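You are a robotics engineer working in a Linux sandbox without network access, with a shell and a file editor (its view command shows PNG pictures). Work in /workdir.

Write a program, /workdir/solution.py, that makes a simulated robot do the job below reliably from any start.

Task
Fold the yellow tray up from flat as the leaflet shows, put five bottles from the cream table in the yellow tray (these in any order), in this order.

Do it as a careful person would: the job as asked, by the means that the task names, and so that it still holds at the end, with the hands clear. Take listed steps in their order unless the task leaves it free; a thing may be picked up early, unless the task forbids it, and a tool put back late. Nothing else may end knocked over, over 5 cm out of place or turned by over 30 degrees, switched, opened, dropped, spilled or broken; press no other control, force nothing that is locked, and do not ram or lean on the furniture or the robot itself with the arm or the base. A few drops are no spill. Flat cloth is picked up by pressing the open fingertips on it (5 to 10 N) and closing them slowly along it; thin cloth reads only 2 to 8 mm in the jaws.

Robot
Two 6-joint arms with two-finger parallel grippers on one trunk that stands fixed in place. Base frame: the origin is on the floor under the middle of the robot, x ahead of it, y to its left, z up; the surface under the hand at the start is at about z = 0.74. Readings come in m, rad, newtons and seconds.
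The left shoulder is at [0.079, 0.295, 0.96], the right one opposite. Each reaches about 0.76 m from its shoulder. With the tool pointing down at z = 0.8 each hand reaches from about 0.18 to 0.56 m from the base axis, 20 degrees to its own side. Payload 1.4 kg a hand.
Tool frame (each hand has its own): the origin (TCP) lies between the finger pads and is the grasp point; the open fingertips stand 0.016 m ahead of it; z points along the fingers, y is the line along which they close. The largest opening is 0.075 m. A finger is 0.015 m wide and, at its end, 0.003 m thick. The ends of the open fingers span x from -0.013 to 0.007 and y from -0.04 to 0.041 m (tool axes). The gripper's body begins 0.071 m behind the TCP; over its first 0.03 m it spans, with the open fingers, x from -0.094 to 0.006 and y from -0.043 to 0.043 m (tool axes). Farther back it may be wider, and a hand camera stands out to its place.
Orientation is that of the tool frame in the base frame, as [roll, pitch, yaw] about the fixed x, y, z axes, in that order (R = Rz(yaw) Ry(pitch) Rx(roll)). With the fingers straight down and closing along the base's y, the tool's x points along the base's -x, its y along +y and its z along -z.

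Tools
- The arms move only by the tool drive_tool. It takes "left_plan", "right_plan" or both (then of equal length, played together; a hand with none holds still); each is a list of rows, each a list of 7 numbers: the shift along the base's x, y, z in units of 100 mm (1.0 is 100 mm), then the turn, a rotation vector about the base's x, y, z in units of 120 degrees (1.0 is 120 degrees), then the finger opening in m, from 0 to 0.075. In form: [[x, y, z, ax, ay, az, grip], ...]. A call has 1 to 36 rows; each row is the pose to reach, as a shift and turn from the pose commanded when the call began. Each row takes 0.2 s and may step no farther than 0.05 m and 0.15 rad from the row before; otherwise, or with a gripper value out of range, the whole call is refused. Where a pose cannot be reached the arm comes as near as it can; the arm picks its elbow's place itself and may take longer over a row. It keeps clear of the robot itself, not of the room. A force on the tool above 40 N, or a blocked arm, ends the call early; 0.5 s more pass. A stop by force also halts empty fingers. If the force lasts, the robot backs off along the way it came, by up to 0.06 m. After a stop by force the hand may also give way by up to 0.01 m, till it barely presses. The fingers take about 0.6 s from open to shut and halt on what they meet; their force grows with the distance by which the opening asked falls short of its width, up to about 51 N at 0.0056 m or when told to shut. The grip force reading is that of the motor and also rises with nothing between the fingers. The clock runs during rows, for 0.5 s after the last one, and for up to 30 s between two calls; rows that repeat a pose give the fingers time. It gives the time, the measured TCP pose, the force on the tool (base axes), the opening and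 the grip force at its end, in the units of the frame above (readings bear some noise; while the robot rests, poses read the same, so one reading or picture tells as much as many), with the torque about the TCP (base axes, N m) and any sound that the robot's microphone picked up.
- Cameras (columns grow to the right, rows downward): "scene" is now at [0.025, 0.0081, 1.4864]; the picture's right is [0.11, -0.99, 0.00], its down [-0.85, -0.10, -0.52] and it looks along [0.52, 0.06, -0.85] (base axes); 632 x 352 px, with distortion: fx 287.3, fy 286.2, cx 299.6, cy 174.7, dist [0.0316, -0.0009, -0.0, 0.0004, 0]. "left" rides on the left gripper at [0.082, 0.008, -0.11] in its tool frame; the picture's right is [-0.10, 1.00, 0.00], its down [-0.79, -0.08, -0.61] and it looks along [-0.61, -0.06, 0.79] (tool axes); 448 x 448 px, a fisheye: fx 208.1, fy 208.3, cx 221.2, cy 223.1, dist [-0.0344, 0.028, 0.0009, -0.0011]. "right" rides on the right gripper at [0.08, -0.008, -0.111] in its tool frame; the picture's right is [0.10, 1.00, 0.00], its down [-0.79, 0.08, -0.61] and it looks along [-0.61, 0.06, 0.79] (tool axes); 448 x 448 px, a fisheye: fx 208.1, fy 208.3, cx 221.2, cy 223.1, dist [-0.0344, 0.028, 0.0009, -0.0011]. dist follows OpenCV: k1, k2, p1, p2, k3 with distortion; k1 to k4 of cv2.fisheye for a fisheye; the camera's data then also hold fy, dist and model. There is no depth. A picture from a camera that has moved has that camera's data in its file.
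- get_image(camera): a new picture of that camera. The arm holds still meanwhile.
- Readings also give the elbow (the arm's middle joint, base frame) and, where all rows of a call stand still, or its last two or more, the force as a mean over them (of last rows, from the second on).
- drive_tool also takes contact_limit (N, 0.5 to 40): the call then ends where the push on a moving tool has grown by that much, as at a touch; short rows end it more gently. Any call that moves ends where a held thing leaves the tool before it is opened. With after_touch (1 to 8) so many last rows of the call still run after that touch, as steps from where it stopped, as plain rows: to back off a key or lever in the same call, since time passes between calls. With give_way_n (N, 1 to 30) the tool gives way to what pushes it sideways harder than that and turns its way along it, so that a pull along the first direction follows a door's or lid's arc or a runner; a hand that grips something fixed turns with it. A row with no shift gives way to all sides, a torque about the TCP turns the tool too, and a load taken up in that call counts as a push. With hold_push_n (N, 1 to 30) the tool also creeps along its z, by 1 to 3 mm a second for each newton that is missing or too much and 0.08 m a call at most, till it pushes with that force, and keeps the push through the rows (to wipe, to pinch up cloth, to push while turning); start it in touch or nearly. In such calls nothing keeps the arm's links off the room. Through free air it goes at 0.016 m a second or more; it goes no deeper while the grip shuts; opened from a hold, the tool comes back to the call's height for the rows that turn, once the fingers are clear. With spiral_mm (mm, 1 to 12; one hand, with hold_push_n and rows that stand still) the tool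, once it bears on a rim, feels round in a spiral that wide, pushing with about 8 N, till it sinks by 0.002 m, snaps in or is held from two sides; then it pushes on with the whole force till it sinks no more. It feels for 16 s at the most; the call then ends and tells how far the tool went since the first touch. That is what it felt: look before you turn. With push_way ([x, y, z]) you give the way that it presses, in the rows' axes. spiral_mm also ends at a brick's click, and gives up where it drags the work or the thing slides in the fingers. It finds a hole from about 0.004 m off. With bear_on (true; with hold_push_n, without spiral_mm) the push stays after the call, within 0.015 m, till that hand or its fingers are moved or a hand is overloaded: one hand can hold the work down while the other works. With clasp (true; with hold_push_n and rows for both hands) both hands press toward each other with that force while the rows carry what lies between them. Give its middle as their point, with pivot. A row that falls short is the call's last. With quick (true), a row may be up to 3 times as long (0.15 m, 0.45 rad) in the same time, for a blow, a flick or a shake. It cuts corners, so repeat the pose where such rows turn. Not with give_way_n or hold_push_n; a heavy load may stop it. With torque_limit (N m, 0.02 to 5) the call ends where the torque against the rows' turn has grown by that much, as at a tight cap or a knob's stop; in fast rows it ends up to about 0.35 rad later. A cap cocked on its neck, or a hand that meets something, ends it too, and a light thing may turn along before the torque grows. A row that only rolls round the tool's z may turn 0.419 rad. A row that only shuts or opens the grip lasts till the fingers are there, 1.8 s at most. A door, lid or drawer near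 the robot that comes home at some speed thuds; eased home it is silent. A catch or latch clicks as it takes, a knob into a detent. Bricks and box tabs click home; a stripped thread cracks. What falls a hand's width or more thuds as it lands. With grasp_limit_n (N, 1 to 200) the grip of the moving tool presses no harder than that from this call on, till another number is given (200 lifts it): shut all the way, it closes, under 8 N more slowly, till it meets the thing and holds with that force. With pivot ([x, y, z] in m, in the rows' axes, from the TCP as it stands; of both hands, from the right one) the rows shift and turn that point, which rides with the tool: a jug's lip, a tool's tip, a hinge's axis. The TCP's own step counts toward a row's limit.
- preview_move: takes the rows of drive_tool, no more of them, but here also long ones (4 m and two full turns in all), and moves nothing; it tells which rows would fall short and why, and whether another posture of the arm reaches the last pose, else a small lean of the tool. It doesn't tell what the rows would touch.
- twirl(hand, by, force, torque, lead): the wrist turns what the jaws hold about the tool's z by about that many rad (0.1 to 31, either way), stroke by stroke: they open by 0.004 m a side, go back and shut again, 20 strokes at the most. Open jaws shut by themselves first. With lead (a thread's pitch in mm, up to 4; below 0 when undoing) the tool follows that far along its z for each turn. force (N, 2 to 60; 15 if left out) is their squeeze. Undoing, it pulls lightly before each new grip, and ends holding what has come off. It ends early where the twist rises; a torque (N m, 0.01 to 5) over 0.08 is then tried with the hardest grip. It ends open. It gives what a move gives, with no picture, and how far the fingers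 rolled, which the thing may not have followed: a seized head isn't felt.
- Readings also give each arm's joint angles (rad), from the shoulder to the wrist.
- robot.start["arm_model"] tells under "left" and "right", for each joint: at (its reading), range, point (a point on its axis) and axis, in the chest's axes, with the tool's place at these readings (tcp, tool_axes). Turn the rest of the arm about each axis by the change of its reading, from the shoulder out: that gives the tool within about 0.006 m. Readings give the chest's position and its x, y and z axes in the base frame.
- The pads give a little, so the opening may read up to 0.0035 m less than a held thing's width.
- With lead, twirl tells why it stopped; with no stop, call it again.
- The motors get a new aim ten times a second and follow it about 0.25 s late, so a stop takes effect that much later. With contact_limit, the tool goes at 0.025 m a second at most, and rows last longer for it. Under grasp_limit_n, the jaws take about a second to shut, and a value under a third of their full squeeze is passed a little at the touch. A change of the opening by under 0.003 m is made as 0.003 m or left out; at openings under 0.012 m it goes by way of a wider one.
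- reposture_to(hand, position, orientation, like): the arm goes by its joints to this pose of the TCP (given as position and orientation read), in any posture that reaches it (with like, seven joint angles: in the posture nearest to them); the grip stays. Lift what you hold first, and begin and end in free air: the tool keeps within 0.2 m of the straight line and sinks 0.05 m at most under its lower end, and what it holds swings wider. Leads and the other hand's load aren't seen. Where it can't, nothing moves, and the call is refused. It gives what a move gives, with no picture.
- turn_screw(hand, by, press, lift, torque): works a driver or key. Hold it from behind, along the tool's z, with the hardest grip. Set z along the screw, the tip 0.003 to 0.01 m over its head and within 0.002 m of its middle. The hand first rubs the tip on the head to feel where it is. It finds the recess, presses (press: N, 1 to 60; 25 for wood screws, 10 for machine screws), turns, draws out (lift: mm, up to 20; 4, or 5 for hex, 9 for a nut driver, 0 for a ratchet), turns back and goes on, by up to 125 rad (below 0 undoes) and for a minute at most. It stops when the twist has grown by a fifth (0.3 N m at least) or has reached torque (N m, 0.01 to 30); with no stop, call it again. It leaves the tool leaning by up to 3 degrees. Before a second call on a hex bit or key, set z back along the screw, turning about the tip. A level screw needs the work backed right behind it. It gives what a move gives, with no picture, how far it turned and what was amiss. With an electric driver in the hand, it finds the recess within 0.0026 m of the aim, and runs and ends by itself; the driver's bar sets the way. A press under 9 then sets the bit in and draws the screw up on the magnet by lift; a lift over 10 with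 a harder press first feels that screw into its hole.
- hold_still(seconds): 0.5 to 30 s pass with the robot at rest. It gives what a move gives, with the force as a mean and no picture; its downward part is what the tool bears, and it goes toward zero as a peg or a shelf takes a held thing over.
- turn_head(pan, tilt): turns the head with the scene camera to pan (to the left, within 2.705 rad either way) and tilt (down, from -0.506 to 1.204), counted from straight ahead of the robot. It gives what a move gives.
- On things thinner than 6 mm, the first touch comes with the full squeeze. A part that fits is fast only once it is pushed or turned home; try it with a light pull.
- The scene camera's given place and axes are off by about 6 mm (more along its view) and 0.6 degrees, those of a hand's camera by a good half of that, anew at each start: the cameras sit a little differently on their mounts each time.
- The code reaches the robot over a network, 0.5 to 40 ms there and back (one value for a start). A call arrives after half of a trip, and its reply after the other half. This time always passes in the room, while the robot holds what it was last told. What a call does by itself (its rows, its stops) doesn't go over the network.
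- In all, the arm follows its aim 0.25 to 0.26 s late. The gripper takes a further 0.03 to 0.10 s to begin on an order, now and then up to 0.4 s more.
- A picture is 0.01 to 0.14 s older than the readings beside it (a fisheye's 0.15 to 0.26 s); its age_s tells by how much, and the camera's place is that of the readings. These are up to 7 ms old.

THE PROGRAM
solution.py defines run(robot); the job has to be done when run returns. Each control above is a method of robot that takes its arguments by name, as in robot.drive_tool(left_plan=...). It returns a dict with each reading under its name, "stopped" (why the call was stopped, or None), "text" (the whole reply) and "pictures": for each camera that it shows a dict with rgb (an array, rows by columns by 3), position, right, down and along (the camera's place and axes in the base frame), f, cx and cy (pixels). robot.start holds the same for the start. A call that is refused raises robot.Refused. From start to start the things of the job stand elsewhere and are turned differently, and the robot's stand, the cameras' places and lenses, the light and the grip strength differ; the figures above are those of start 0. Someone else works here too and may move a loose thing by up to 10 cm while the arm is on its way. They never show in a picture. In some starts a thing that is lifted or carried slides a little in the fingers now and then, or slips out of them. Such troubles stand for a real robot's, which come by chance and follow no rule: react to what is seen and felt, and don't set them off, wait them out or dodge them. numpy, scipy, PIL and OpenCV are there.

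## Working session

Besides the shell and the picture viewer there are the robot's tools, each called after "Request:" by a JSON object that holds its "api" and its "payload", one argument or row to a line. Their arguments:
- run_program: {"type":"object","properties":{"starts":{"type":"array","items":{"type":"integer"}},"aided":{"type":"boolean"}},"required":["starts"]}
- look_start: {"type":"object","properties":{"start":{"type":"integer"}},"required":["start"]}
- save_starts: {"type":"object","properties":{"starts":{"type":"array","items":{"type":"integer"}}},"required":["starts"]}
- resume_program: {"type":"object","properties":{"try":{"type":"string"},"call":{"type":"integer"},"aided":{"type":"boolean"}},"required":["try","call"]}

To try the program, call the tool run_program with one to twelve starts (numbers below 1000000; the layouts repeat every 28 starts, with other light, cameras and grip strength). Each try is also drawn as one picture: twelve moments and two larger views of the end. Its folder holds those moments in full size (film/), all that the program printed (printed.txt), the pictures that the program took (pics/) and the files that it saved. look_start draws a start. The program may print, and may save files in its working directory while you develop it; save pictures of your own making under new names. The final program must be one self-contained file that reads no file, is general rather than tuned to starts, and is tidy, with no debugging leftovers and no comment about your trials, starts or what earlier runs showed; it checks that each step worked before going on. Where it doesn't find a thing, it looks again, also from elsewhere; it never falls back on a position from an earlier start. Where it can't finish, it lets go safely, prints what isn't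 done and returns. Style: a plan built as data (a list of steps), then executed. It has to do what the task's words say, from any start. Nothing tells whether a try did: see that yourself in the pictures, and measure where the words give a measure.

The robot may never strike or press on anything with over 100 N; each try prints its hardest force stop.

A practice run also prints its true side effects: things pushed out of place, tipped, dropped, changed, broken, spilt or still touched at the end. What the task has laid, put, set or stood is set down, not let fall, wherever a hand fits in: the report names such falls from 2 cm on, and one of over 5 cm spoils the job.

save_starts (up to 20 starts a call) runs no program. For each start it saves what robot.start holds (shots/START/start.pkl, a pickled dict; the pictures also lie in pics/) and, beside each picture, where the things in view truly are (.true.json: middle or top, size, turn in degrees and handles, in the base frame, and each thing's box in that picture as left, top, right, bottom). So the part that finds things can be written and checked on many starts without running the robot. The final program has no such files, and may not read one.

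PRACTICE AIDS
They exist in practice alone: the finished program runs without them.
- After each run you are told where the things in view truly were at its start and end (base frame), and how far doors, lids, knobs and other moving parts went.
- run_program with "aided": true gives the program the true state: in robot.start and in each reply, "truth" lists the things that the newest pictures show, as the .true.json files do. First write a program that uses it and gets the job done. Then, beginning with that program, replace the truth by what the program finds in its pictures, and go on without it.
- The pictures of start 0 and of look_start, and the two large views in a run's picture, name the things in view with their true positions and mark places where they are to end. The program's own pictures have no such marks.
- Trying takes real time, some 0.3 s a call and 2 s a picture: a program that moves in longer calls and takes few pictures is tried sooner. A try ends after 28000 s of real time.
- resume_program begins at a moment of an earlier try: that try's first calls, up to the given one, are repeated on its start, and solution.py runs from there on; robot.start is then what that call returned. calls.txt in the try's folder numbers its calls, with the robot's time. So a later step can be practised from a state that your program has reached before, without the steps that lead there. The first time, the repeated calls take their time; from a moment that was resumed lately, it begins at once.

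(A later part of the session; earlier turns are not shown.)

```bash
cd /workdir && cat src/i_job.py
```

```text
# ---------------------------------------------------------------- looking and getting about

TABLE = .74
HOME = {side: Way([.29, y, 1.01], aimed(0, 25), OPEN) for side, y in zip(SIDES, (.26, -.26))}


class Hands:
    """What is known of the tray and the room, and moves made with that knowledge."""

    def __init__(self, robot):
        self.rig = Rig(robot)
        self.arms = self.rig.arms
        self.rng = np.random.default_rng(1)
        self.tray, self.room, self.surveyed = Tray([.45, .1, TABLE], 0), None, False
        self.unsure = set()         # creases that were bent since they were last seen
        self.locked = set()         # creases that a latched end holds
        self.loaded = []            # the bottles in the tray, in its frame

    def bottles(self):
        return self.room.bottles + [Bottle(self.tray.at(bottle.foot)) for bottle in self.loaded]

    def free(self, side, spheres):
        """The least gap between an arm, in each of some postures, and everything else."""
        gaps = [self.room.gaps(spheres), spheres[..., 2] - TABLE - BULK - (0 if self.surveyed else HEIGHT),
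                self.tray.distances(spheres).min(-1) - BULK]
        gaps += [bottle.distance(spheres) - BULK for bottle in self.bottles()]
        return np.minimum(np.min(gaps, (0, -1)), apart(spheres, self.arms[OTHER[side]].spheres()) - .02)

    def travel(self, side, way):
        """Take a hand through free air to a waypoint in the base frame, round whatever is in the way."""
        arm = self.arms[side]
        chain = arm.chain
        if not arm.in_step:
            self.rig.get_in_step(side)
        end, room = chain.ik(way.tcp - arm.error, way.R)
        if room < -.05:
            raise Trouble(f'the {side} hand cannot reach that far')

        def raised(q, shift):
            p, R = chain.fk(q)[:2]
            return np.clip(chain.ik(p + shift, R)[0], chain.range[:, 0] + .06, chain.range[:, 1] - .06)

        def route(vias):
            knots = A([arm.goal, *vias, end])
            along = np.r_[0, np.cumsum(np.linalg.norm(np.diff(knots, axis=0) * [1.3, 1.3, 1.3, 1, 1, .7], axis=1) + 1e-6)]
            count = math.ceil(along[-1] / .1) + 2
            share = np.arange(1, count + 1) / count
            eased = (share - .1 * np.sin(2 * np.pi * share)) * along[-1]
            path = np.stack([np.interp(eased, along, joint) for joint in knots.T], 1)
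            grips = arm.grip + (way.grip - arm.grip) * np.clip(2 * share - .5, 0, 1)
            gaps = self.free(side, chain.spheres(np.r_[[arm.goal], path], np.r_[arm.grip, grips]))
            wanted = np.minimum(.02, np.minimum(gaps[0] + .03 * eased, gaps[-1] + .03 * (along[-1] - eased)))
            return (gaps[1:] - wanted).min() - .001 * along[-1], path, grips

        middle, home = (arm.goal + end) / 2, chain.ik(HOME[side].tcp, HOME[side].R)[0]
        plans = [[]] + [[raised(arm.goal, UP * a), raised(middle, UP * b), raised(end, UP * c)] for a, b, c in (
            (0, .05, 0), (.04, .08, .04), (.08, .12, .08), (.13, .16, .13))] + [[raised(arm.goal, UP * .06), home, raised(end, UP * .06)]]
        plans += [[raised(q, self.rng.normal(0, .04, 3) + UP * .07) for q in (arm.goal, middle, end)] for _ in range(40)]
        routes = []
        for vias in plans:
            routes.append(route(vias))
            if routes[-1][0] > -.005:
                break
        _, path, grips = max(routes, key=lambda r: r[0])
        if max(r[0] for r in routes) < -.02:
            raise Trouble(f'no free way for the {side} hand')
        self.rig.drive(side, path, grips, np.zeros((len(path), 6)), np.zeros((len(path), 3)))

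    def go_home(self, sides=SIDES):
        for side in sides:
            arm = self.arms[side]
            if np.linalg.norm(arm.aim().p - HOME[side].p) > .02 or arm.grip < OPEN:
                self.travel(side, HOME[side])

    def go(self, side, ways, step=.012, **options):
        """Follow waypoints given in the tray frame."""
        bends = {hinge: angle for way in ways for hinge, angle in way.shape.items() if hinge not in self.locked}
        self.unsure.update(bends)
        self.rig.move(side, [way.but(-self.arms[side].error) for way in self.tray.place(ways)], step, **options)
        self.tray.angles.update(bends)

    def push(self, side, ways, limit):
        """Follow waypoints one by one against a load, each time adding the force that was felt at the last."""
        load = NO_FORCE
        for way in ways:
            self.go(side, [way.but(force=load)], .006)
            load = self.arms[side].felt(way.tool) @ self.tray.T
            if np.linalg.norm(load) > limit:
                raise Trouble(f'the {side} hand met too much resistance')

    def where(self, side, tool=TIP):
        return self.tray.local(self.arms[side].point(tool) + self.arms[side].error)

    def picture(self, name):
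        """A picture for seeing the tray in, with the bottles masked."""
        camera = self.rig.picture(name)
        for bottle in self.bottles():
            camera.hide(bottle.foot + np.outer([.015, .035, .058], bottle.axis), np.full(3, .023))
        return camera

    def fit(self, cameras, hinges=()):
        """Fit the tray and some of its creases to the pictures, and tell whether they agree."""
        tray, hinges = self.tray.folded({}), [hinge for hinge in HINGES if hinge in hinges]
        if hinges:
            track(tray, cameras, hinges)
            tray = tray.folded(self.tray.angles)
        for hinge in reversed(hinges):
            if hinge[0] == 'outer':
                guess(tray, cameras, hinge)
        for hinge in hinges:
            if hinge[0] in ('wall', 'ear'):
                guess(tray, cameras, hinge)
        loose = [hinge for hinge in hinges if hinge[0] == 'wall' or (hinge[0] in ('ear', 'outer') and tray.angles[hinge] <= TURNED_IN)]
        expected, agreed = track(tray, cameras, loose).sum(0)
        if agreed < max(20, expected / 2):
            return False
        self.tray = tray
        self.unsure -= set(hinges)
        return True

    def look(self, side, hinges=(), tool=TIP):
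        """Learn from a hand's camera where the hand truly is beside the tray, and with the scene camera how some creases stand."""
        arm, camera = self.arms[side], self.picture(side)
        if not self.fit([camera, self.picture('scene')] if hinges else [camera], hinges):
            raise Trouble(f'the {side} camera does not show the tray as expected')
        place, axes = arm.mounted()
        arm.error = camera.p + camera.R @ axes.T @ (tool - place) - arm.point(tool)

    def land(self, side, way):
        """Bring a fingertip down onto the table by sight."""
        arm, height = self.arms[side], 1
        self.go(side, [way.but(UP * .008)], .02)
        for _ in range(6):
            self.look(side, tool=way.tool)
            miss, last, height = way.p - self.where(side, way.tool), height, arm.point(way.tool)[2]
            if miss[2] > -.0003 or (miss[2] > -.002 and last - height < .0007):
                return
            astray = np.hypot(*miss[:2]) > .003 and miss[2] < -.004
            miss[2] = miss[2] + .004 if astray else max(miss[2] - .001, -.005)
            self.rig.move(side, [arm.aim(way.tool).but(self.tray.T @ miss, rows=2)], .004)

    def viewpoints(self, side, count):
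        """Unlike postures from which a hand's camera sees much of the blank."""
        arm, rng, n = self.arms[side], self.rng, 1500
        tips = self.tray.centre + rng.uniform([-.25, -.25, .095], [.04, .25, .13], (n, 3))
        bearing = np.degrees(np.arctan2(*(tips - arm.chain.points[0]).T[1::-1]))
        R = A([aimed(b + rng.uniform(-50, 50), rng.uniform(0, 35), rng.uniform(-90, 90)) for b in bearing])
        q, room = arm.chain.ik(tips - R @ TIP, R)
        q, R, tips = (column[room > .15] for column in (q, R, tips))
        place, axes = arm.mounted()
        corners = np.concatenate(self.tray.outlines())
        rays = unit((corners - (tips + R @ (place - TIP))[:, None]) @ R @ axes)
        seen = ((rays[..., 2] > .62) & (rays[..., 1] < .05)).sum(1) * (self.free(side, arm.chain.spheres(q, OPEN)) > .012)
        q, chosen = q[seen >= min(.6 * seen.max(), np.sort(seen)[-30:][0]) + 1e-9], [arm.goal]
        for _ in range(count):
            chosen.append(q[np.argmax(np.linalg.norm((q[:, None] - chosen) * [2, 2, 2, 1, 1, .6], axis=2).min(1))])
        p, R = arm.chain.fk(sorted(chosen[1:], key=lambda q: q[5]))[:2]
        return [Way(tcp + axes @ TIP, axes, OPEN) for tcp, axes in zip(p, R)]

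    def calibrate(self):
        blank, views = self.tray, {}
        for side, arm in self.arms.items():
            self.rig.picture(side)
            for way in self.viewpoints(side, 6):
                with contextlib.suppress(Trouble):
                    self.travel(side, way)
                camera, seen = self.rig.picture(side), self.tray.folded({})
                (expected, agreed), = track(seen, [camera], radii=(30, 22, 16, 12, 8, 6, 4, 3, 3, 3))
                if agreed > max(40, .7 * expected):
                    views.setdefault(arm, []).append((camera, seen))
                    self.tray = calibrate(views, blank)
            if len(views.get(arm, ())) < 4:
                raise Trouble(f'the {side} camera did not make out the blank')
            self.travel(side, HOME[side])
        for arm in views:
            arm.doubt = A([.003] * 3 + [.012] * 3)

    def margins(self, choice, tray, others=(), shortlist=200, firm=(), loose=None):
        """For each setting, the least room to the arm's limits, the room, the other arm's spheres and the bottles."""
        chain = self.arms[choice.side].chain
        q, room = chain.ik(tray.at(choice.p), tray.T @ choice.R)
        bound = np.minimum(room.min(1) / 10, choice.own)
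        listed = np.argsort(choice.costs - np.minimum(bound, ENOUGH))[:shortlist]
        spheres = chain.spheres(q[listed], choice.grip[listed])
        gaps = [self.room.gaps(spheres).min(-1), self.room.bottle_gaps(spheres, BULK, firm, loose)]
        margins = np.full(len(bound), -1.)
        margins[listed] = np.minimum(bound[listed], np.min(gaps + [apart(spheres, other) + .005 for other in others], (0, 2)))
        return np.minimum(margins, ENOUGH)

    def best(self, choice, tray, margins):
        index, chain = np.argmax(margins - choice.costs), self.arms[choice.side].chain
        q = chain.ik(tray.at(choice.p[index]), tray.T @ choice.R[index])[0]
        return Work(choice, index, margins[index], margins[index] - choice.costs[index], chain.spheres(q, choice.grip[index]))

    def choose(self, choice, others=(), **options):
        return self.best(choice, self.tray, self.margins(choice, self.tray, others, **options))

    def leeway(self, tray, firm):
        """How far the tray keeps from the room and the bottles, and its floor from the table's edge."""
        floor, rim = tray.at(np.c_[PANELS['floor'][3], np.zeros(4)]), tray.rim()
        return min(self.room.gaps(rim, .004).min(), floor[:, 0].min() - self.room.near - .005, self.room.bottle_gaps(rim, .01, firm) - .002)

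    def placing(self, tray, hold, choices, firm=()):
        """Where a hand with this hold should slide the tray for the work ahead: stations on the way, hold and works."""
        room, start, merit, best = self.room, self.leeway(tray, firm), -1, ([tray], None, [])
        places = [Tray([x, y, TABLE], yaw, tray.angles) for x in np.arange(max(room.near + .08, .34), .58, .02)
                  for y in np.arange(room.right + .2, min(room.left - .2, .3), .035) for yaw in range(-42, 43, 12)]
        efforts = [.01 * np.linalg.norm(place.centre - tray.centre) + 2e-5 * abs(place.yaw - tray.yaw) + .001 for place in places]
        holding = self.margins(hold, tray, firm=firm)
        least = sum((choice.costs + np.maximum(ENOUGH - choice.own, 0)).min() for choice in choices)
        for cost, place in sorted([(0, tray), *zip(efforts, places)], key=lambda pair: pair[0]):
            if holding.max() - least - cost <= merit + .0015:
                break
            margin, works = min(holding.max(), self.leeway(place, firm) + .002), []
            for choice in choices:
                if margin - cost <= merit:
                    break
                works.append(self.best(choice, place, self.margins(choice, place, shortlist=6, firm=firm)))
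                margin, cost = min(margin, works[-1].margin), cost + works[-1].margin - works[-1].merit
            if margin - cost > merit:
                stations = [Tray(tray.centre + (place.centre - tray.centre) * f, tray.yaw + (place.yaw - tray.yaw) * f, tray.angles)
                            for f in np.linspace(0, 1, 6)]
                margins = np.min([holding, *(self.margins(hold, station, firm=firm) for station in stations[1::2])], 0)
                grip = self.best(hold, tray, np.minimum(margins, margin))
                if grip.merit - cost > merit and min(self.leeway(station, firm) for station in stations) >= min(start, 0) - .002:
                    merit, best = grip.merit - cost, (stations, grip, works)
        return best
```

```bash
cd /workdir && cat src/j_steps.py src/k_plan.py
```

```text
# ---------------------------------------------------------------- the steps of the job

BOTTLES = 5
SPOTS = [(-.027, .064), (-.027, -.064), (0, 0), (.027, .064), (.027, -.064)]      # for the bottles; the near ones are filled first


def swept(works=(), trays=()):
    """The low spheres (x, y, z, radius) of some works and of the tray at some places, where no bottle may stand."""
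    spheres = [np.c_[work.spheres.reshape(-1, 3), np.tile(BULK, len(work.spheres))] for work in works]
    for tray in trays:
        spheres += [np.insert(tray.rim(), 3, .008, 1), np.insert(tray.at(np.outer([-.05, 0, .05], Y)), 3, .06, 1)]
    spheres = np.concatenate(spheres)
    return spheres[spheres[:, 2] - spheres[:, 3] < TABLE + HEIGHT + .012]


def clearance(bottle, zone):
    return (bottle.distance(zone[:, :3]) - zone[:, 3]).min(initial=1)


class Job(Hands):
    """The work on the tray and the bottles. Each step looks at what it has done, and raises Trouble if that fell short."""

    def __init__(self, robot):
        super().__init__(robot)
        self.hold, self.stage = None, None      # the work by which a hand holds the tray, and for what stage
        self.zone = np.zeros((0, 4))            # what the folding is expected to sweep
        self.heard = 0                          # the clicks that are accounted for

    # ---- taking stock

    def survey(self):
        """Find the blank, learn the arms' errors from views of it, and map the table."""
        if self.surveyed:
            return
        self.tray = self.find_blank()
        self.go_home()
        before = self.tray = self.find_blank()
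        self.calibrate()
        after = self.find_blank()
        if np.linalg.norm(after.centre - before.centre) > .006 or abs(after.yaw - before.yaw) > 2:
            raise Trouble('the blank was moved')
        cameras, centre = [self.rig.picture(name) for name in ('scene', *SIDES)], self.tray.centre
        if not self.fit(cameras):
            raise Trouble('the cameras disagree about the blank')
        for camera in cameras:
            camera.p = camera.p + centre - self.tray.centre
        self.tray.centre = centre
        self.rig.scene = cameras[0].p, cameras[0].R
        self.room.find_edges(cameras, self.tray)
        self.room.find_bottles(cameras, self.tray)
        self.room.find_leaflet(cameras[0], self.tray)
        self.surveyed = True

    def find_blank(self):
        camera, blank = self.rig.picture('scene'), self.tray.folded({})
        locate(blank, camera, range(-88, 90, 4))
        track(blank, [camera])
        self.room = Room(blank)
        return blank

    def inspect(self):
        """With both hands out of the way, find the tray, its shape and the bottles anew."""
        self.let_go()
        cameras = [self.rig.picture(name) for name in ('scene', *SIDES)]
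        places = [(camera.p, camera.R) for camera in cameras]
        if not self.fit(cameras, self.unsure):
            for camera, place in zip(cameras, places):
                camera.p, camera.R = place
            locate(self.tray, cameras[0], self.tray.yaw + np.arange(-60, 61, 4))
            if not self.fit(cameras, self.unsure):
                raise Trouble('the tray was not made out')
        self.count_bottles(cameras)

    def recover(self):
        """After a mishap, no crease is taken for granted that was ever bent."""
        self.unsure |= {hinge for hinge, angle in self.tray.angles.items() if angle} - self.locked
        self.inspect()

    def count_bottles(self, cameras):
        """Tell the bottles that stand in the tray from the others; those put there earlier may be hidden by now."""
        self.room.find_bottles(cameras, self.tray)
        found = [(bottle, bottle.seen_from(self.tray)) for bottle in self.room.bottles]
        inside = {bottle: own for bottle, own in found if len(self.locked) == len(HINGES) and own.standing and (abs(own.foot[:2]) < [HALF_WIDTH, HALF_LENGTH]).all()}
        hidden = [bottle for bottle in self.loaded if all(own.distance(bottle.middle) > .01 for _, own in found)]
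        self.room.bottles = [bottle for bottle, _ in found if bottle not in inside]
        self.loaded = [*inside.values(), *hidden[:max(BOTTLES - len(found), 0)]]

    def search(self):
        """Look for bottles from above the tray too."""
        self.inspect()
        cameras = [self.rig.picture(name) for name in ('scene', *SIDES)]
        for side, arm in self.arms.items():
            bearing = math.degrees(math.atan2(*(self.tray.centre - arm.chain.points[0])[1::-1]))
            self.travel(side, Way(self.tray.centre + swing(X, bearing, Y) * -.02 + UP * .13, aimed(bearing, 5), OPEN))
            cameras.append(self.rig.picture(side))
            self.go_home()
        self.fit(cameras)
        self.count_bottles(cameras)

    def let_go(self):
        """Open both hands, draw them back along their fingers and take them home."""
        for side in sorted(SIDES, key=lambda side: bool(self.hold) and side == self.hold.side):
            arm = self.arms[side]
            if not arm.in_step:
                self.rig.get_in_step(side)
            if self.free(side, arm.spheres()[None])[0] < .01 and arm.point()[2] < TABLE + .075:
                here = Way(arm.point(), arm.pose()[1], arm.grip)
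                self.rig.move(side, let_off(here, min(max(arm.width + .02, .03), OPEN)), .015, grasp_limit_n=200)
        if self.hold and self.hold.script is clamp and not self.locked:
            self.tray.angles['wall', -1] = springback(100)
        self.hold = self.stage = None
        self.go_home()

    # ---- preparing a move

    def begin(self, choice):
        """Choose how to do a move, go to its start and look from there."""
        other = [self.arms[OTHER[choice.side]].spheres()]
        work = self.choose(choice, other, firm=self.room.bottles)
        if work.margin < -.004 or any(clearance(bottle, swept([work])) < -.002 for bottle in self.room.bottles):
            zone = swept([self.choose(choice, other)], [self.tray])
            self.inspect()
            self.make_room(zone)
            raise Trouble(f'the {work.side} hand had no room to {work.script.__name__.replace("_", " ")}')
        self.approach(work)
        return work

    def approach(self, work):
        self.travel(work.side, self.tray.place(work.phases(self.tray)['near'])[0])
        self.look(work.side)

    def play(self, work, *phases, step=.012, **options):
        ways = work.phases(self.tray)
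        self.go(work.side, sum((ways[phase] for phase in phases), []), step, **options)

    def steady(self, stage):
        """Have the hand that does not work in this stage hold the near wall, with the tray where the other can work."""
        if self.stage == stage:
            return
        e = 1 if stage == -1 else -1
        stations, grip, ahead = None, None, work_ahead(self.tray.angles, stage)
        if self.hold and self.hold.side == HAND_AT[e]:
            hold = Choice(self.hold.side, clamp, self.tray.angles, **self.hold.setting)
            stations, grip, _ = self.placing(self.tray, hold, ahead, self.room.bottles)
        if grip and grip.margin > .002:
            self.slide(grip, stations)
        else:
            if self.hold:
                self.inspect()
            hold = ways_to_clamp(self.tray.angles, e)
            if self.choose(hold).margin < .003:
                self.fetch(ways_to_clamp(self.tray.angles, -e), [hold, *ahead])
                self.inspect()
            self.fetch(hold, ahead)
        self.stage = stage

    def fetch(self, hold, ahead):
        """Take hold of the near wall and slide the tray to where the work ahead can be done."""
        def plan(firm):
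            stations, grip, works = self.placing(self.tray, hold, ahead, firm)
            if grip is None or grip.margin < -.004:
                raise Trouble('no place was found to work on the tray')
            return (grip, stations), swept([grip, *works], stations)

        grip, stations = self.cleared(plan)
        self.take_hold(grip)
        self.slide(grip, stations)

    def slide(self, grip, stations):
        arm, here = self.arms[grip.side], stations[0]
        if stations[-1].yaw == here.yaw and (stations[-1].centre == here.centre).all():
            return
        held = arm.aim().but(p=here.local(arm.aim().p), R=here.T.T @ arm.aim().R, force=NO_FORCE)
        ways = [station.place([held.but(UP * .003)])[0] for station in stations]
        self.rig.move(grip.side, [ways[0].but(rows=2), *ways[1:], ways[-1].but(-UP * .003, rows=2),
                                  ways[-1].but(-UP * .003, force=-10 * UP, rows=3)], .012, .06)
        self.tray = stations[-1].folded(self.tray.angles)
        self.go_home([OTHER[grip.side]])
        if not self.fit([self.picture('scene'), self.picture(OTHER[grip.side])]):
            raise Trouble('the tray did not follow the hand')

    def take_hold(self, work):
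        self.approach(work)
        self.play(work, 'near', 'straddle')
        self.play(work, 'pinch', grasp_limit_n=200)
        if not .001 < self.arms[work.side].width < .005:
            raise Trouble('the near wall is not between the fingers')
        self.hold = work

    # ---- folding

    def crease_near_wall(self):
        """Pin the blank where it lies with one hand and crease the near wall with the other."""
        shape = self.tray.angles
        if shape['wall', -1] >= CREASED:
            return

        def plan(firm):
            plans = []
            for e in (1, -1):
                raised = {**shape, ('ear', -1, e): max(shape['ear', -1, e], 20)}
                works = [self.choose(choice, firm=firm) for choice in (ways_to_flick(shape, -1, e), ways_to_stroke(raised, -1, e))]
                other = np.r_[works[0].spheres[::4], works[1].spheres[::2]]
                works.append(self.choose(ways_to_pin({**shape, ('wall', -1): 80}, -1, e), other, firm=firm))
                plans.append((min(work.merit for work in works) + .003 * (shape['ear', -1, e] > 11), e, works))
            _, e, works = max(plans, key=lambda plan: plan[0])
            return (e, works[2]), swept(works, [self.tray])

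        if not len(self.zone):
            self.forecast()
        e, work = self.cleared(plan)
        self.approach(work)
        self.play(work, 'near', 'press')
        self.hold = work
        self.crease(-1, e)
        self.inspect()

    def crease_far_wall(self):
        if self.tray.angles['wall', 1] < CREASED:
            self.steady('wall')
            self.crease(1, 1)

    def crease(self, s, e):
        """Raise an ear off the table and swing its wall up by it, until the wall stays up far enough to be clamped."""
        wall, ear = ('wall', s), ('ear', s, e)
        for _ in range(7):
            shape = self.tray.angles
            if shape[wall] >= CREASED:
                return
            if shape[ear] < 11 and shape[wall] < 14:
                work = self.begin(ways_to_flick(shape, s, e))
                self.land(work.side, work.phases(self.tray)['land'][0])
                self.play(work, 'lift', step=.02)
            else:
                work = self.begin(ways_to_stroke(shape, s, e))
                phases = work.phases(self.tray)
                self.go(work.side, phases['near'] + phases['scoop'] + phases['pinch'], .008, grasp_limit_n=200)
                if not .001 < self.arms[work.side].width < .006:
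                    raise Trouble('the ear is not between the fingers')
                self.go(work.side, phases['swing'])
                self.rig.wait(20 if 55 < work.setting['top'] < 85 else 2)
                self.go(work.side, phases['leave'])
            self.look(work.side, [wall, ear])
        raise Trouble('the wall does not stay up')

    def stand_far_wall(self):
        if self.tray.angles['wall', 1] >= STANDING or self.tray.angles['ear', 1, 1] > TURNED_IN:
            return
        self.steady('wall')
        work = self.begin(ways_to_overfold(self.tray.angles, 1))
        self.play(work, 'near', 'straddle')
        self.play(work, 'pinch')
        if not .001 < self.arms[work.side].width < .009:
            raise Trouble('the far wall is not between the fingers')
        phases = work.phases(self.tray, depth=np.clip(self.where(work.side)[2], .009, .03))
        self.go(work.side, phases['swing'])
        self.rig.wait(20)
        self.go(work.side, phases['leave'])
        self.look(work.side, [('wall', 1), ('ear', 1, 1)])
        if self.tray.angles['wall', 1] < STANDING:
            raise Trouble('the far wall does not stand')

    def turn_ear_in(self, s, e):
        ear = 'ear', s, e
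        if self.tray.angles[ear] > TURNED_IN:
            return
        self.steady(e)
        work = self.begin(ways_to_fold_ear(self.tray.angles, s, e))
        phases = work.phases(self.tray)
        self.go(work.side, phases['near'] + phases['sweep'])
        self.go(work.side, phases['pinch'] + phases['leave'])
        self.look(work.side, [ear])
        if self.tray.angles[ear] <= TURNED_IN:
            raise Trouble('the ear sprang back')

    def lift_flap(self, e):
        if self.tray.angles['outer', e] + self.tray.angles['top', e] > LIFTED:
            return
        self.steady(e)
        work = self.begin(ways_at_flap(raise_flap, self.tray.angles, e))
        self.play(work, 'near', 'wait')
        held = self.arms[self.hold.side].aim()
        eased = held.but(force=NO_FORCE)
        self.rig.move(self.hold.side, [eased.but(rows=2), eased.but(UP * .028, rows=4)])
        self.play(work, 'slip')
        self.rig.move(self.hold.side, [eased.but(rows=4), held.but(rows=3)])
        self.play(work, 'bend', 'leave')
        self.look(work.side, [('outer', e)])
        if self.tray.angles['outer', e] <= LIFTED:
            raise Trouble('the end flap stayed down')

    def close_end(self, e):
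        """Roll the flap over the ears and click its tabs into the floor."""
        if ('inner', e) in self.locked:
            return
        self.steady(e)
        for _ in range(3):
            shape = self.tray.angles
            if shape['outer', e] < 80 or shape['top', e] + shape['inner', e] < 150:
                work = self.begin(ways_at_flap(roll_end, shape, e))
                phases = work.phases(self.tray)
                self.go(work.side, phases['near'] + phases['behind'])
                self.push(work.side, phases['push'], 16)
                work.script = latch
            else:
                work = self.begin(ways_at_flap(latch, shape, e))
            self.press_home(work)
            if self.rig.clicks > self.heard:
                self.heard = self.rig.clicks
                self.locked |= {hinge for hinge in HINGES if hinge[0] == 'wall' or hinge[-1] == e}
                self.tray.angles.update(dict.fromkeys(self.locked, 90))
                self.unsure -= self.locked
                return
            self.look(work.side, end_shape(e, 0, 0, 0))
        raise Trouble('the tabs did not click home')

    def press_home(self, work):
        """The squeeze also tells just where the ridge is."""
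        side, arm, phases = work.side, self.arms[work.side], work.phases(self.tray)
        self.go(side, phases['straddle'])
        for _ in range(3):
            self.go(side, phases['squeeze'], grasp_limit_n=200)
            width, shift = arm.width, self.where(side)[1] - phases['squeeze'][0].p[1]
            self.go(side, phases['ease'])
            if self.rig.clicks > self.heard:
                break
        if not .006 < width < .012:
            raise Trouble('the end does not close flat')
        self.tray.centre = self.tray.at(Y * shift)
        self.go(side, phases['above'])
        miss = (phases['above'][-1].p - self.where(side)) * Y
        self.go(side, [way.but(miss) for way in phases['press']])
        self.go(side, phases['leave'])

    # ---- bottles

    def forecast(self):
        """Reckon what the later stages will sweep, so that a bottle is seldom set aside twice."""
        tray, zones = self.tray.folded({('wall', -1): 45}), []
        for stage, e in (('wall', -1), (1, -1), (-1, 1)):
            hold, ahead = ways_to_clamp(tray.angles, e), work_ahead(tray.angles, stage)
            if self.margins(hold, tray).max() < .003:
                hold, ahead = ways_to_clamp(tray.angles, -e), [hold, *ahead]
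            stations, grip, works = self.placing(tray, hold, ahead)
            zones.append(swept([grip, *works] if grip else [], stations))
            tray = stations[-1].folded(UPRIGHT if stage == 'wall' else {('ear', s, stage): 90 for s in (1, -1)})
        self.zone = np.concatenate(zones)

    def cleared(self, plan):
        """Make a plan and clear the zone that it sweeps; where a bottle cannot be moved, plan anew round it."""
        firm = []
        while True:
            result, zone = plan(firm)
            stuck = self.make_room(zone, firm)
            if not stuck:
                return result
            firm += stuck

    def make_room(self, zone, firm=()):
        """Set aside the bottles that stand in a zone, and give those for which no way was found."""
        for _ in range(BOTTLES + 1):
            blocking = [bottle for bottle in self.room.bottles if bottle not in firm and clearance(bottle, zone) < .006]
            plan = self.plan_carry(blocking, lambda bottle: self.parking(bottle, zone), (-45, 0, 45))
            if not plan:
                break
            self.move_bottle(*plan)
        return blocking

    def parking(self, bottle, zone):
        """A few good places for a bottle outside a zone, with their costs."""
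        room = self.room
        feet = Map([room.near + .035, room.right + .04], [.68, room.left - .07], TABLE, .02).points.reshape(-1, 3)
        middles, others = feet + UP * HEIGHT / 2, [other for other in room.bottles if other is not bottle]
        around = np.min([room.gaps(middles, .06), self.tray.distances(middles).min(-1) - .055,
                         *(other.distance(middles) - .045 for other in others)], 0)
        reach = np.min([length((feet - arm.chain.points[0])[:, :2]) for arm in self.arms.values()], 0)
        feet, reach = (column[(around > 0) & (reach < .6)] for column in (feet, reach))
        now, later = (A([clearance(Bottle(foot), spheres) for foot in feet]) for spheres in (zone, self.zone))
        costs = (.5 * np.maximum(.018 - now, 0) + 1. * (now < .008) + .08 * np.maximum(.025 - later, 0)
                 + .01 * length(feet - bottle.foot) + .015 * abs(reach - .42))
        places = {}
        while len(places) < 4 and len(costs) and costs.min() < 1:
            foot = feet[np.argmin(costs)]
            places[tuple(self.tray.local(foot))] = costs.min()
            costs[length(feet - foot) < .05] = 1
        return places

    def plan_carry(self, bottles, places, headings):
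        """A good way to take one of some bottles to one of its places (tray frame, with costs), and that bottle."""
        reaches = [(length((bottle.foot - arm.chain.points[0])[:2]), side, bottle) for bottle in bottles for side, arm in self.arms.items()]
        plans = []
        for reach, side, bottle in sorted(reaches, key=lambda row: row[0]):
            others, goals = [other for other in self.bottles() if other is not bottle], {}
            for place, cost in places(bottle).items():
                line = np.linspace(bottle.middle, self.tray.at(place) + UP * .03, 30)
                rise = (.095 if any(other.distance(line).min() < RADIUS + .006 for other in others)
                        else .068 if self.tray.distances(line).min() < .04 else .025)
                goals[(*place, rise)] = cost + .02 * rise
            if not goals or reach > .68:
                continue
            idle, home = self.arms[OTHER[side]].chain, HOME[OTHER[side]]
            choice = ways_to_carry(side, self.tray, self.arms[side].chain.points[0], bottle, goals, headings)
            plans.append((self.choose(choice, [idle.spheres(idle.ik(home.tcp, home.R)[0], OPEN)], firm=others, loose=()), bottle))
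            if plans[-1][0].merit > min(ENOUGH - .003 - choice.costs.min(), .003) and plans[-1][0].margin > .004:
                break
        return max((plan for plan in plans if plan[0].margin > -.004), key=lambda plan: plan[0].merit, default=None)

    def move_bottle(self, work, bottle):
        side, arm, goal, rise = work.side, self.arms[work.side], A(work.setting['goal'][:3]), work.setting['goal'][3]
        self.go_home([OTHER[side]])
        arm.error = np.zeros(3)
        self.travel(side, self.tray.place(work.phases(self.tray)['near'])[0])
        if refine(bottle, [self.rig.picture(side)], self.tray, (.016, .004)) < .45:
            raise Trouble('the bottle is no longer there')
        ways = work.phases(self.tray, bottle=bottle.seen_from(self.tray))
        self.go(side, ways['near'] + ways['down'])
        self.go(side, ways['shut'], grasp_limit_n=25)
        if not .032 < arm.width < .041:
            raise Trouble('the bottle is not between the fingers')
        inside, below = goal[2] > CARD / 2, min(self.where(side, ways['shut'][0].tool)[2] - ways['shut'][0].p[2], 0)
        try:
            self.go(side, ways['carry'], .02, carrying=True)
            bottle.foot, bottle.axis = self.tray.at(goal) + UP * rise, UP
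            if inside:
                self.look(side)
            self.go(side, [way.but(UP * below) for way in ways['lower']], .01, carrying=True)
        except Trouble:
            if arm.width > .03:
                self.rig.get_in_step(side)
                here = Way(self.where(side), self.tray.T.T @ arm.pose()[1], arm.grip)
                self.go(side, [here.but(p=[*here.p[:2], ways['back'][0].p[2] - TIP[2]]), *ways['back']])
            raise
        self.go(side, [way.but(UP * below) for way in ways['leave']], grasp_limit_n=200)
        bottle.foot = self.tray.at(goal)
        if inside:
            self.room.bottles.remove(bottle)
            self.loaded.append(Bottle(goal))

    def load(self, count):
        """Have this many bottles stand in the tray. One that cannot be put there in one go is first set down elsewhere."""
        if self.hold:
            self.inspect()
        self.zone = self.zone[:0]
        for _ in range(4):
            if not self.room.bottles and len(self.loaded) < count:
                self.search()
            if len(self.loaded) >= count:
                return
            spots = {(v, u, CARD): .003 * np.sign(v) for v, u in SPOTS if all(bottle.distance(A([v, u, .03])) > RADIUS for bottle in self.loaded)}
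            spots = {spot: cost - min(spots.values()) for spot, cost in spots.items()}
            plan = (self.plan_carry(self.room.bottles, lambda bottle: spots, (-20, 0, 20))
                    or self.plan_carry(self.room.bottles, lambda bottle: self.parking(bottle, A([[*bottle.middle, .04]])), (-45, 0, 45)))
            if not plan:
                break
            self.move_bottle(*plan)
        raise Trouble('no way was found to move a bottle' if self.room.bottles else 'no more bottles were found')

    def check(self):
        self.inspect()
        if len(self.loaded) < BOTTLES:
            raise Trouble('a bottle is not in its place')


# ---------------------------------------------------------------- the plan

WALLS, ENDS = {1: 'far', -1: 'near'}, {1: 'left', -1: 'right'}
PLAN = [
    ('survey the table', Job.survey, ()),
    ('crease the near wall', Job.crease_near_wall, ()),
    ('crease the far wall', Job.crease_far_wall, ()),
    ('stand the far wall up', Job.stand_far_wall, ()),
    *((f'turn in the {WALLS[s]} {ENDS[e]} ear', Job.turn_ear_in, (s, e)) for e in (1, -1) for s in (1, -1)),
    *((f'lift the {ENDS[e]} flap', Job.lift_flap, (e,)) for e in (-1, 1)),
    *((f'roll the {ENDS[e]} end in and latch it', Job.close_end, (e,)) for e in (1, -1)),
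    *((f'put bottle {count} in the tray', Job.load, (count,)) for count in range(1, BOTTLES + 1)),
    ('take the hands clear and check the result', Job.check, ()),
]
TRIES = 4           # of each step


def run(robot):
    """Go through the plan. After a mishap, take stock and go through it again; steps that are done are passed over."""
    job, mishaps = Job(robot), [0] * len(PLAN)
    while max(mishaps) < TRIES:
        index = 0
        try:
            if job.surveyed:
                job.recover()
            for index, (_, step, arguments) in enumerate(PLAN):
                step(job, *arguments)
            return
        except (Trouble, robot.Refused) as trouble:
            print(f'{PLAN[index][0]}: {trouble}')
            mishaps[index] += 1
    with contextlib.suppress(Trouble, robot.Refused):
        job.let_go()
    print('Not done:', '; '.join(name for name, *_ in PLAN[index:]))
```

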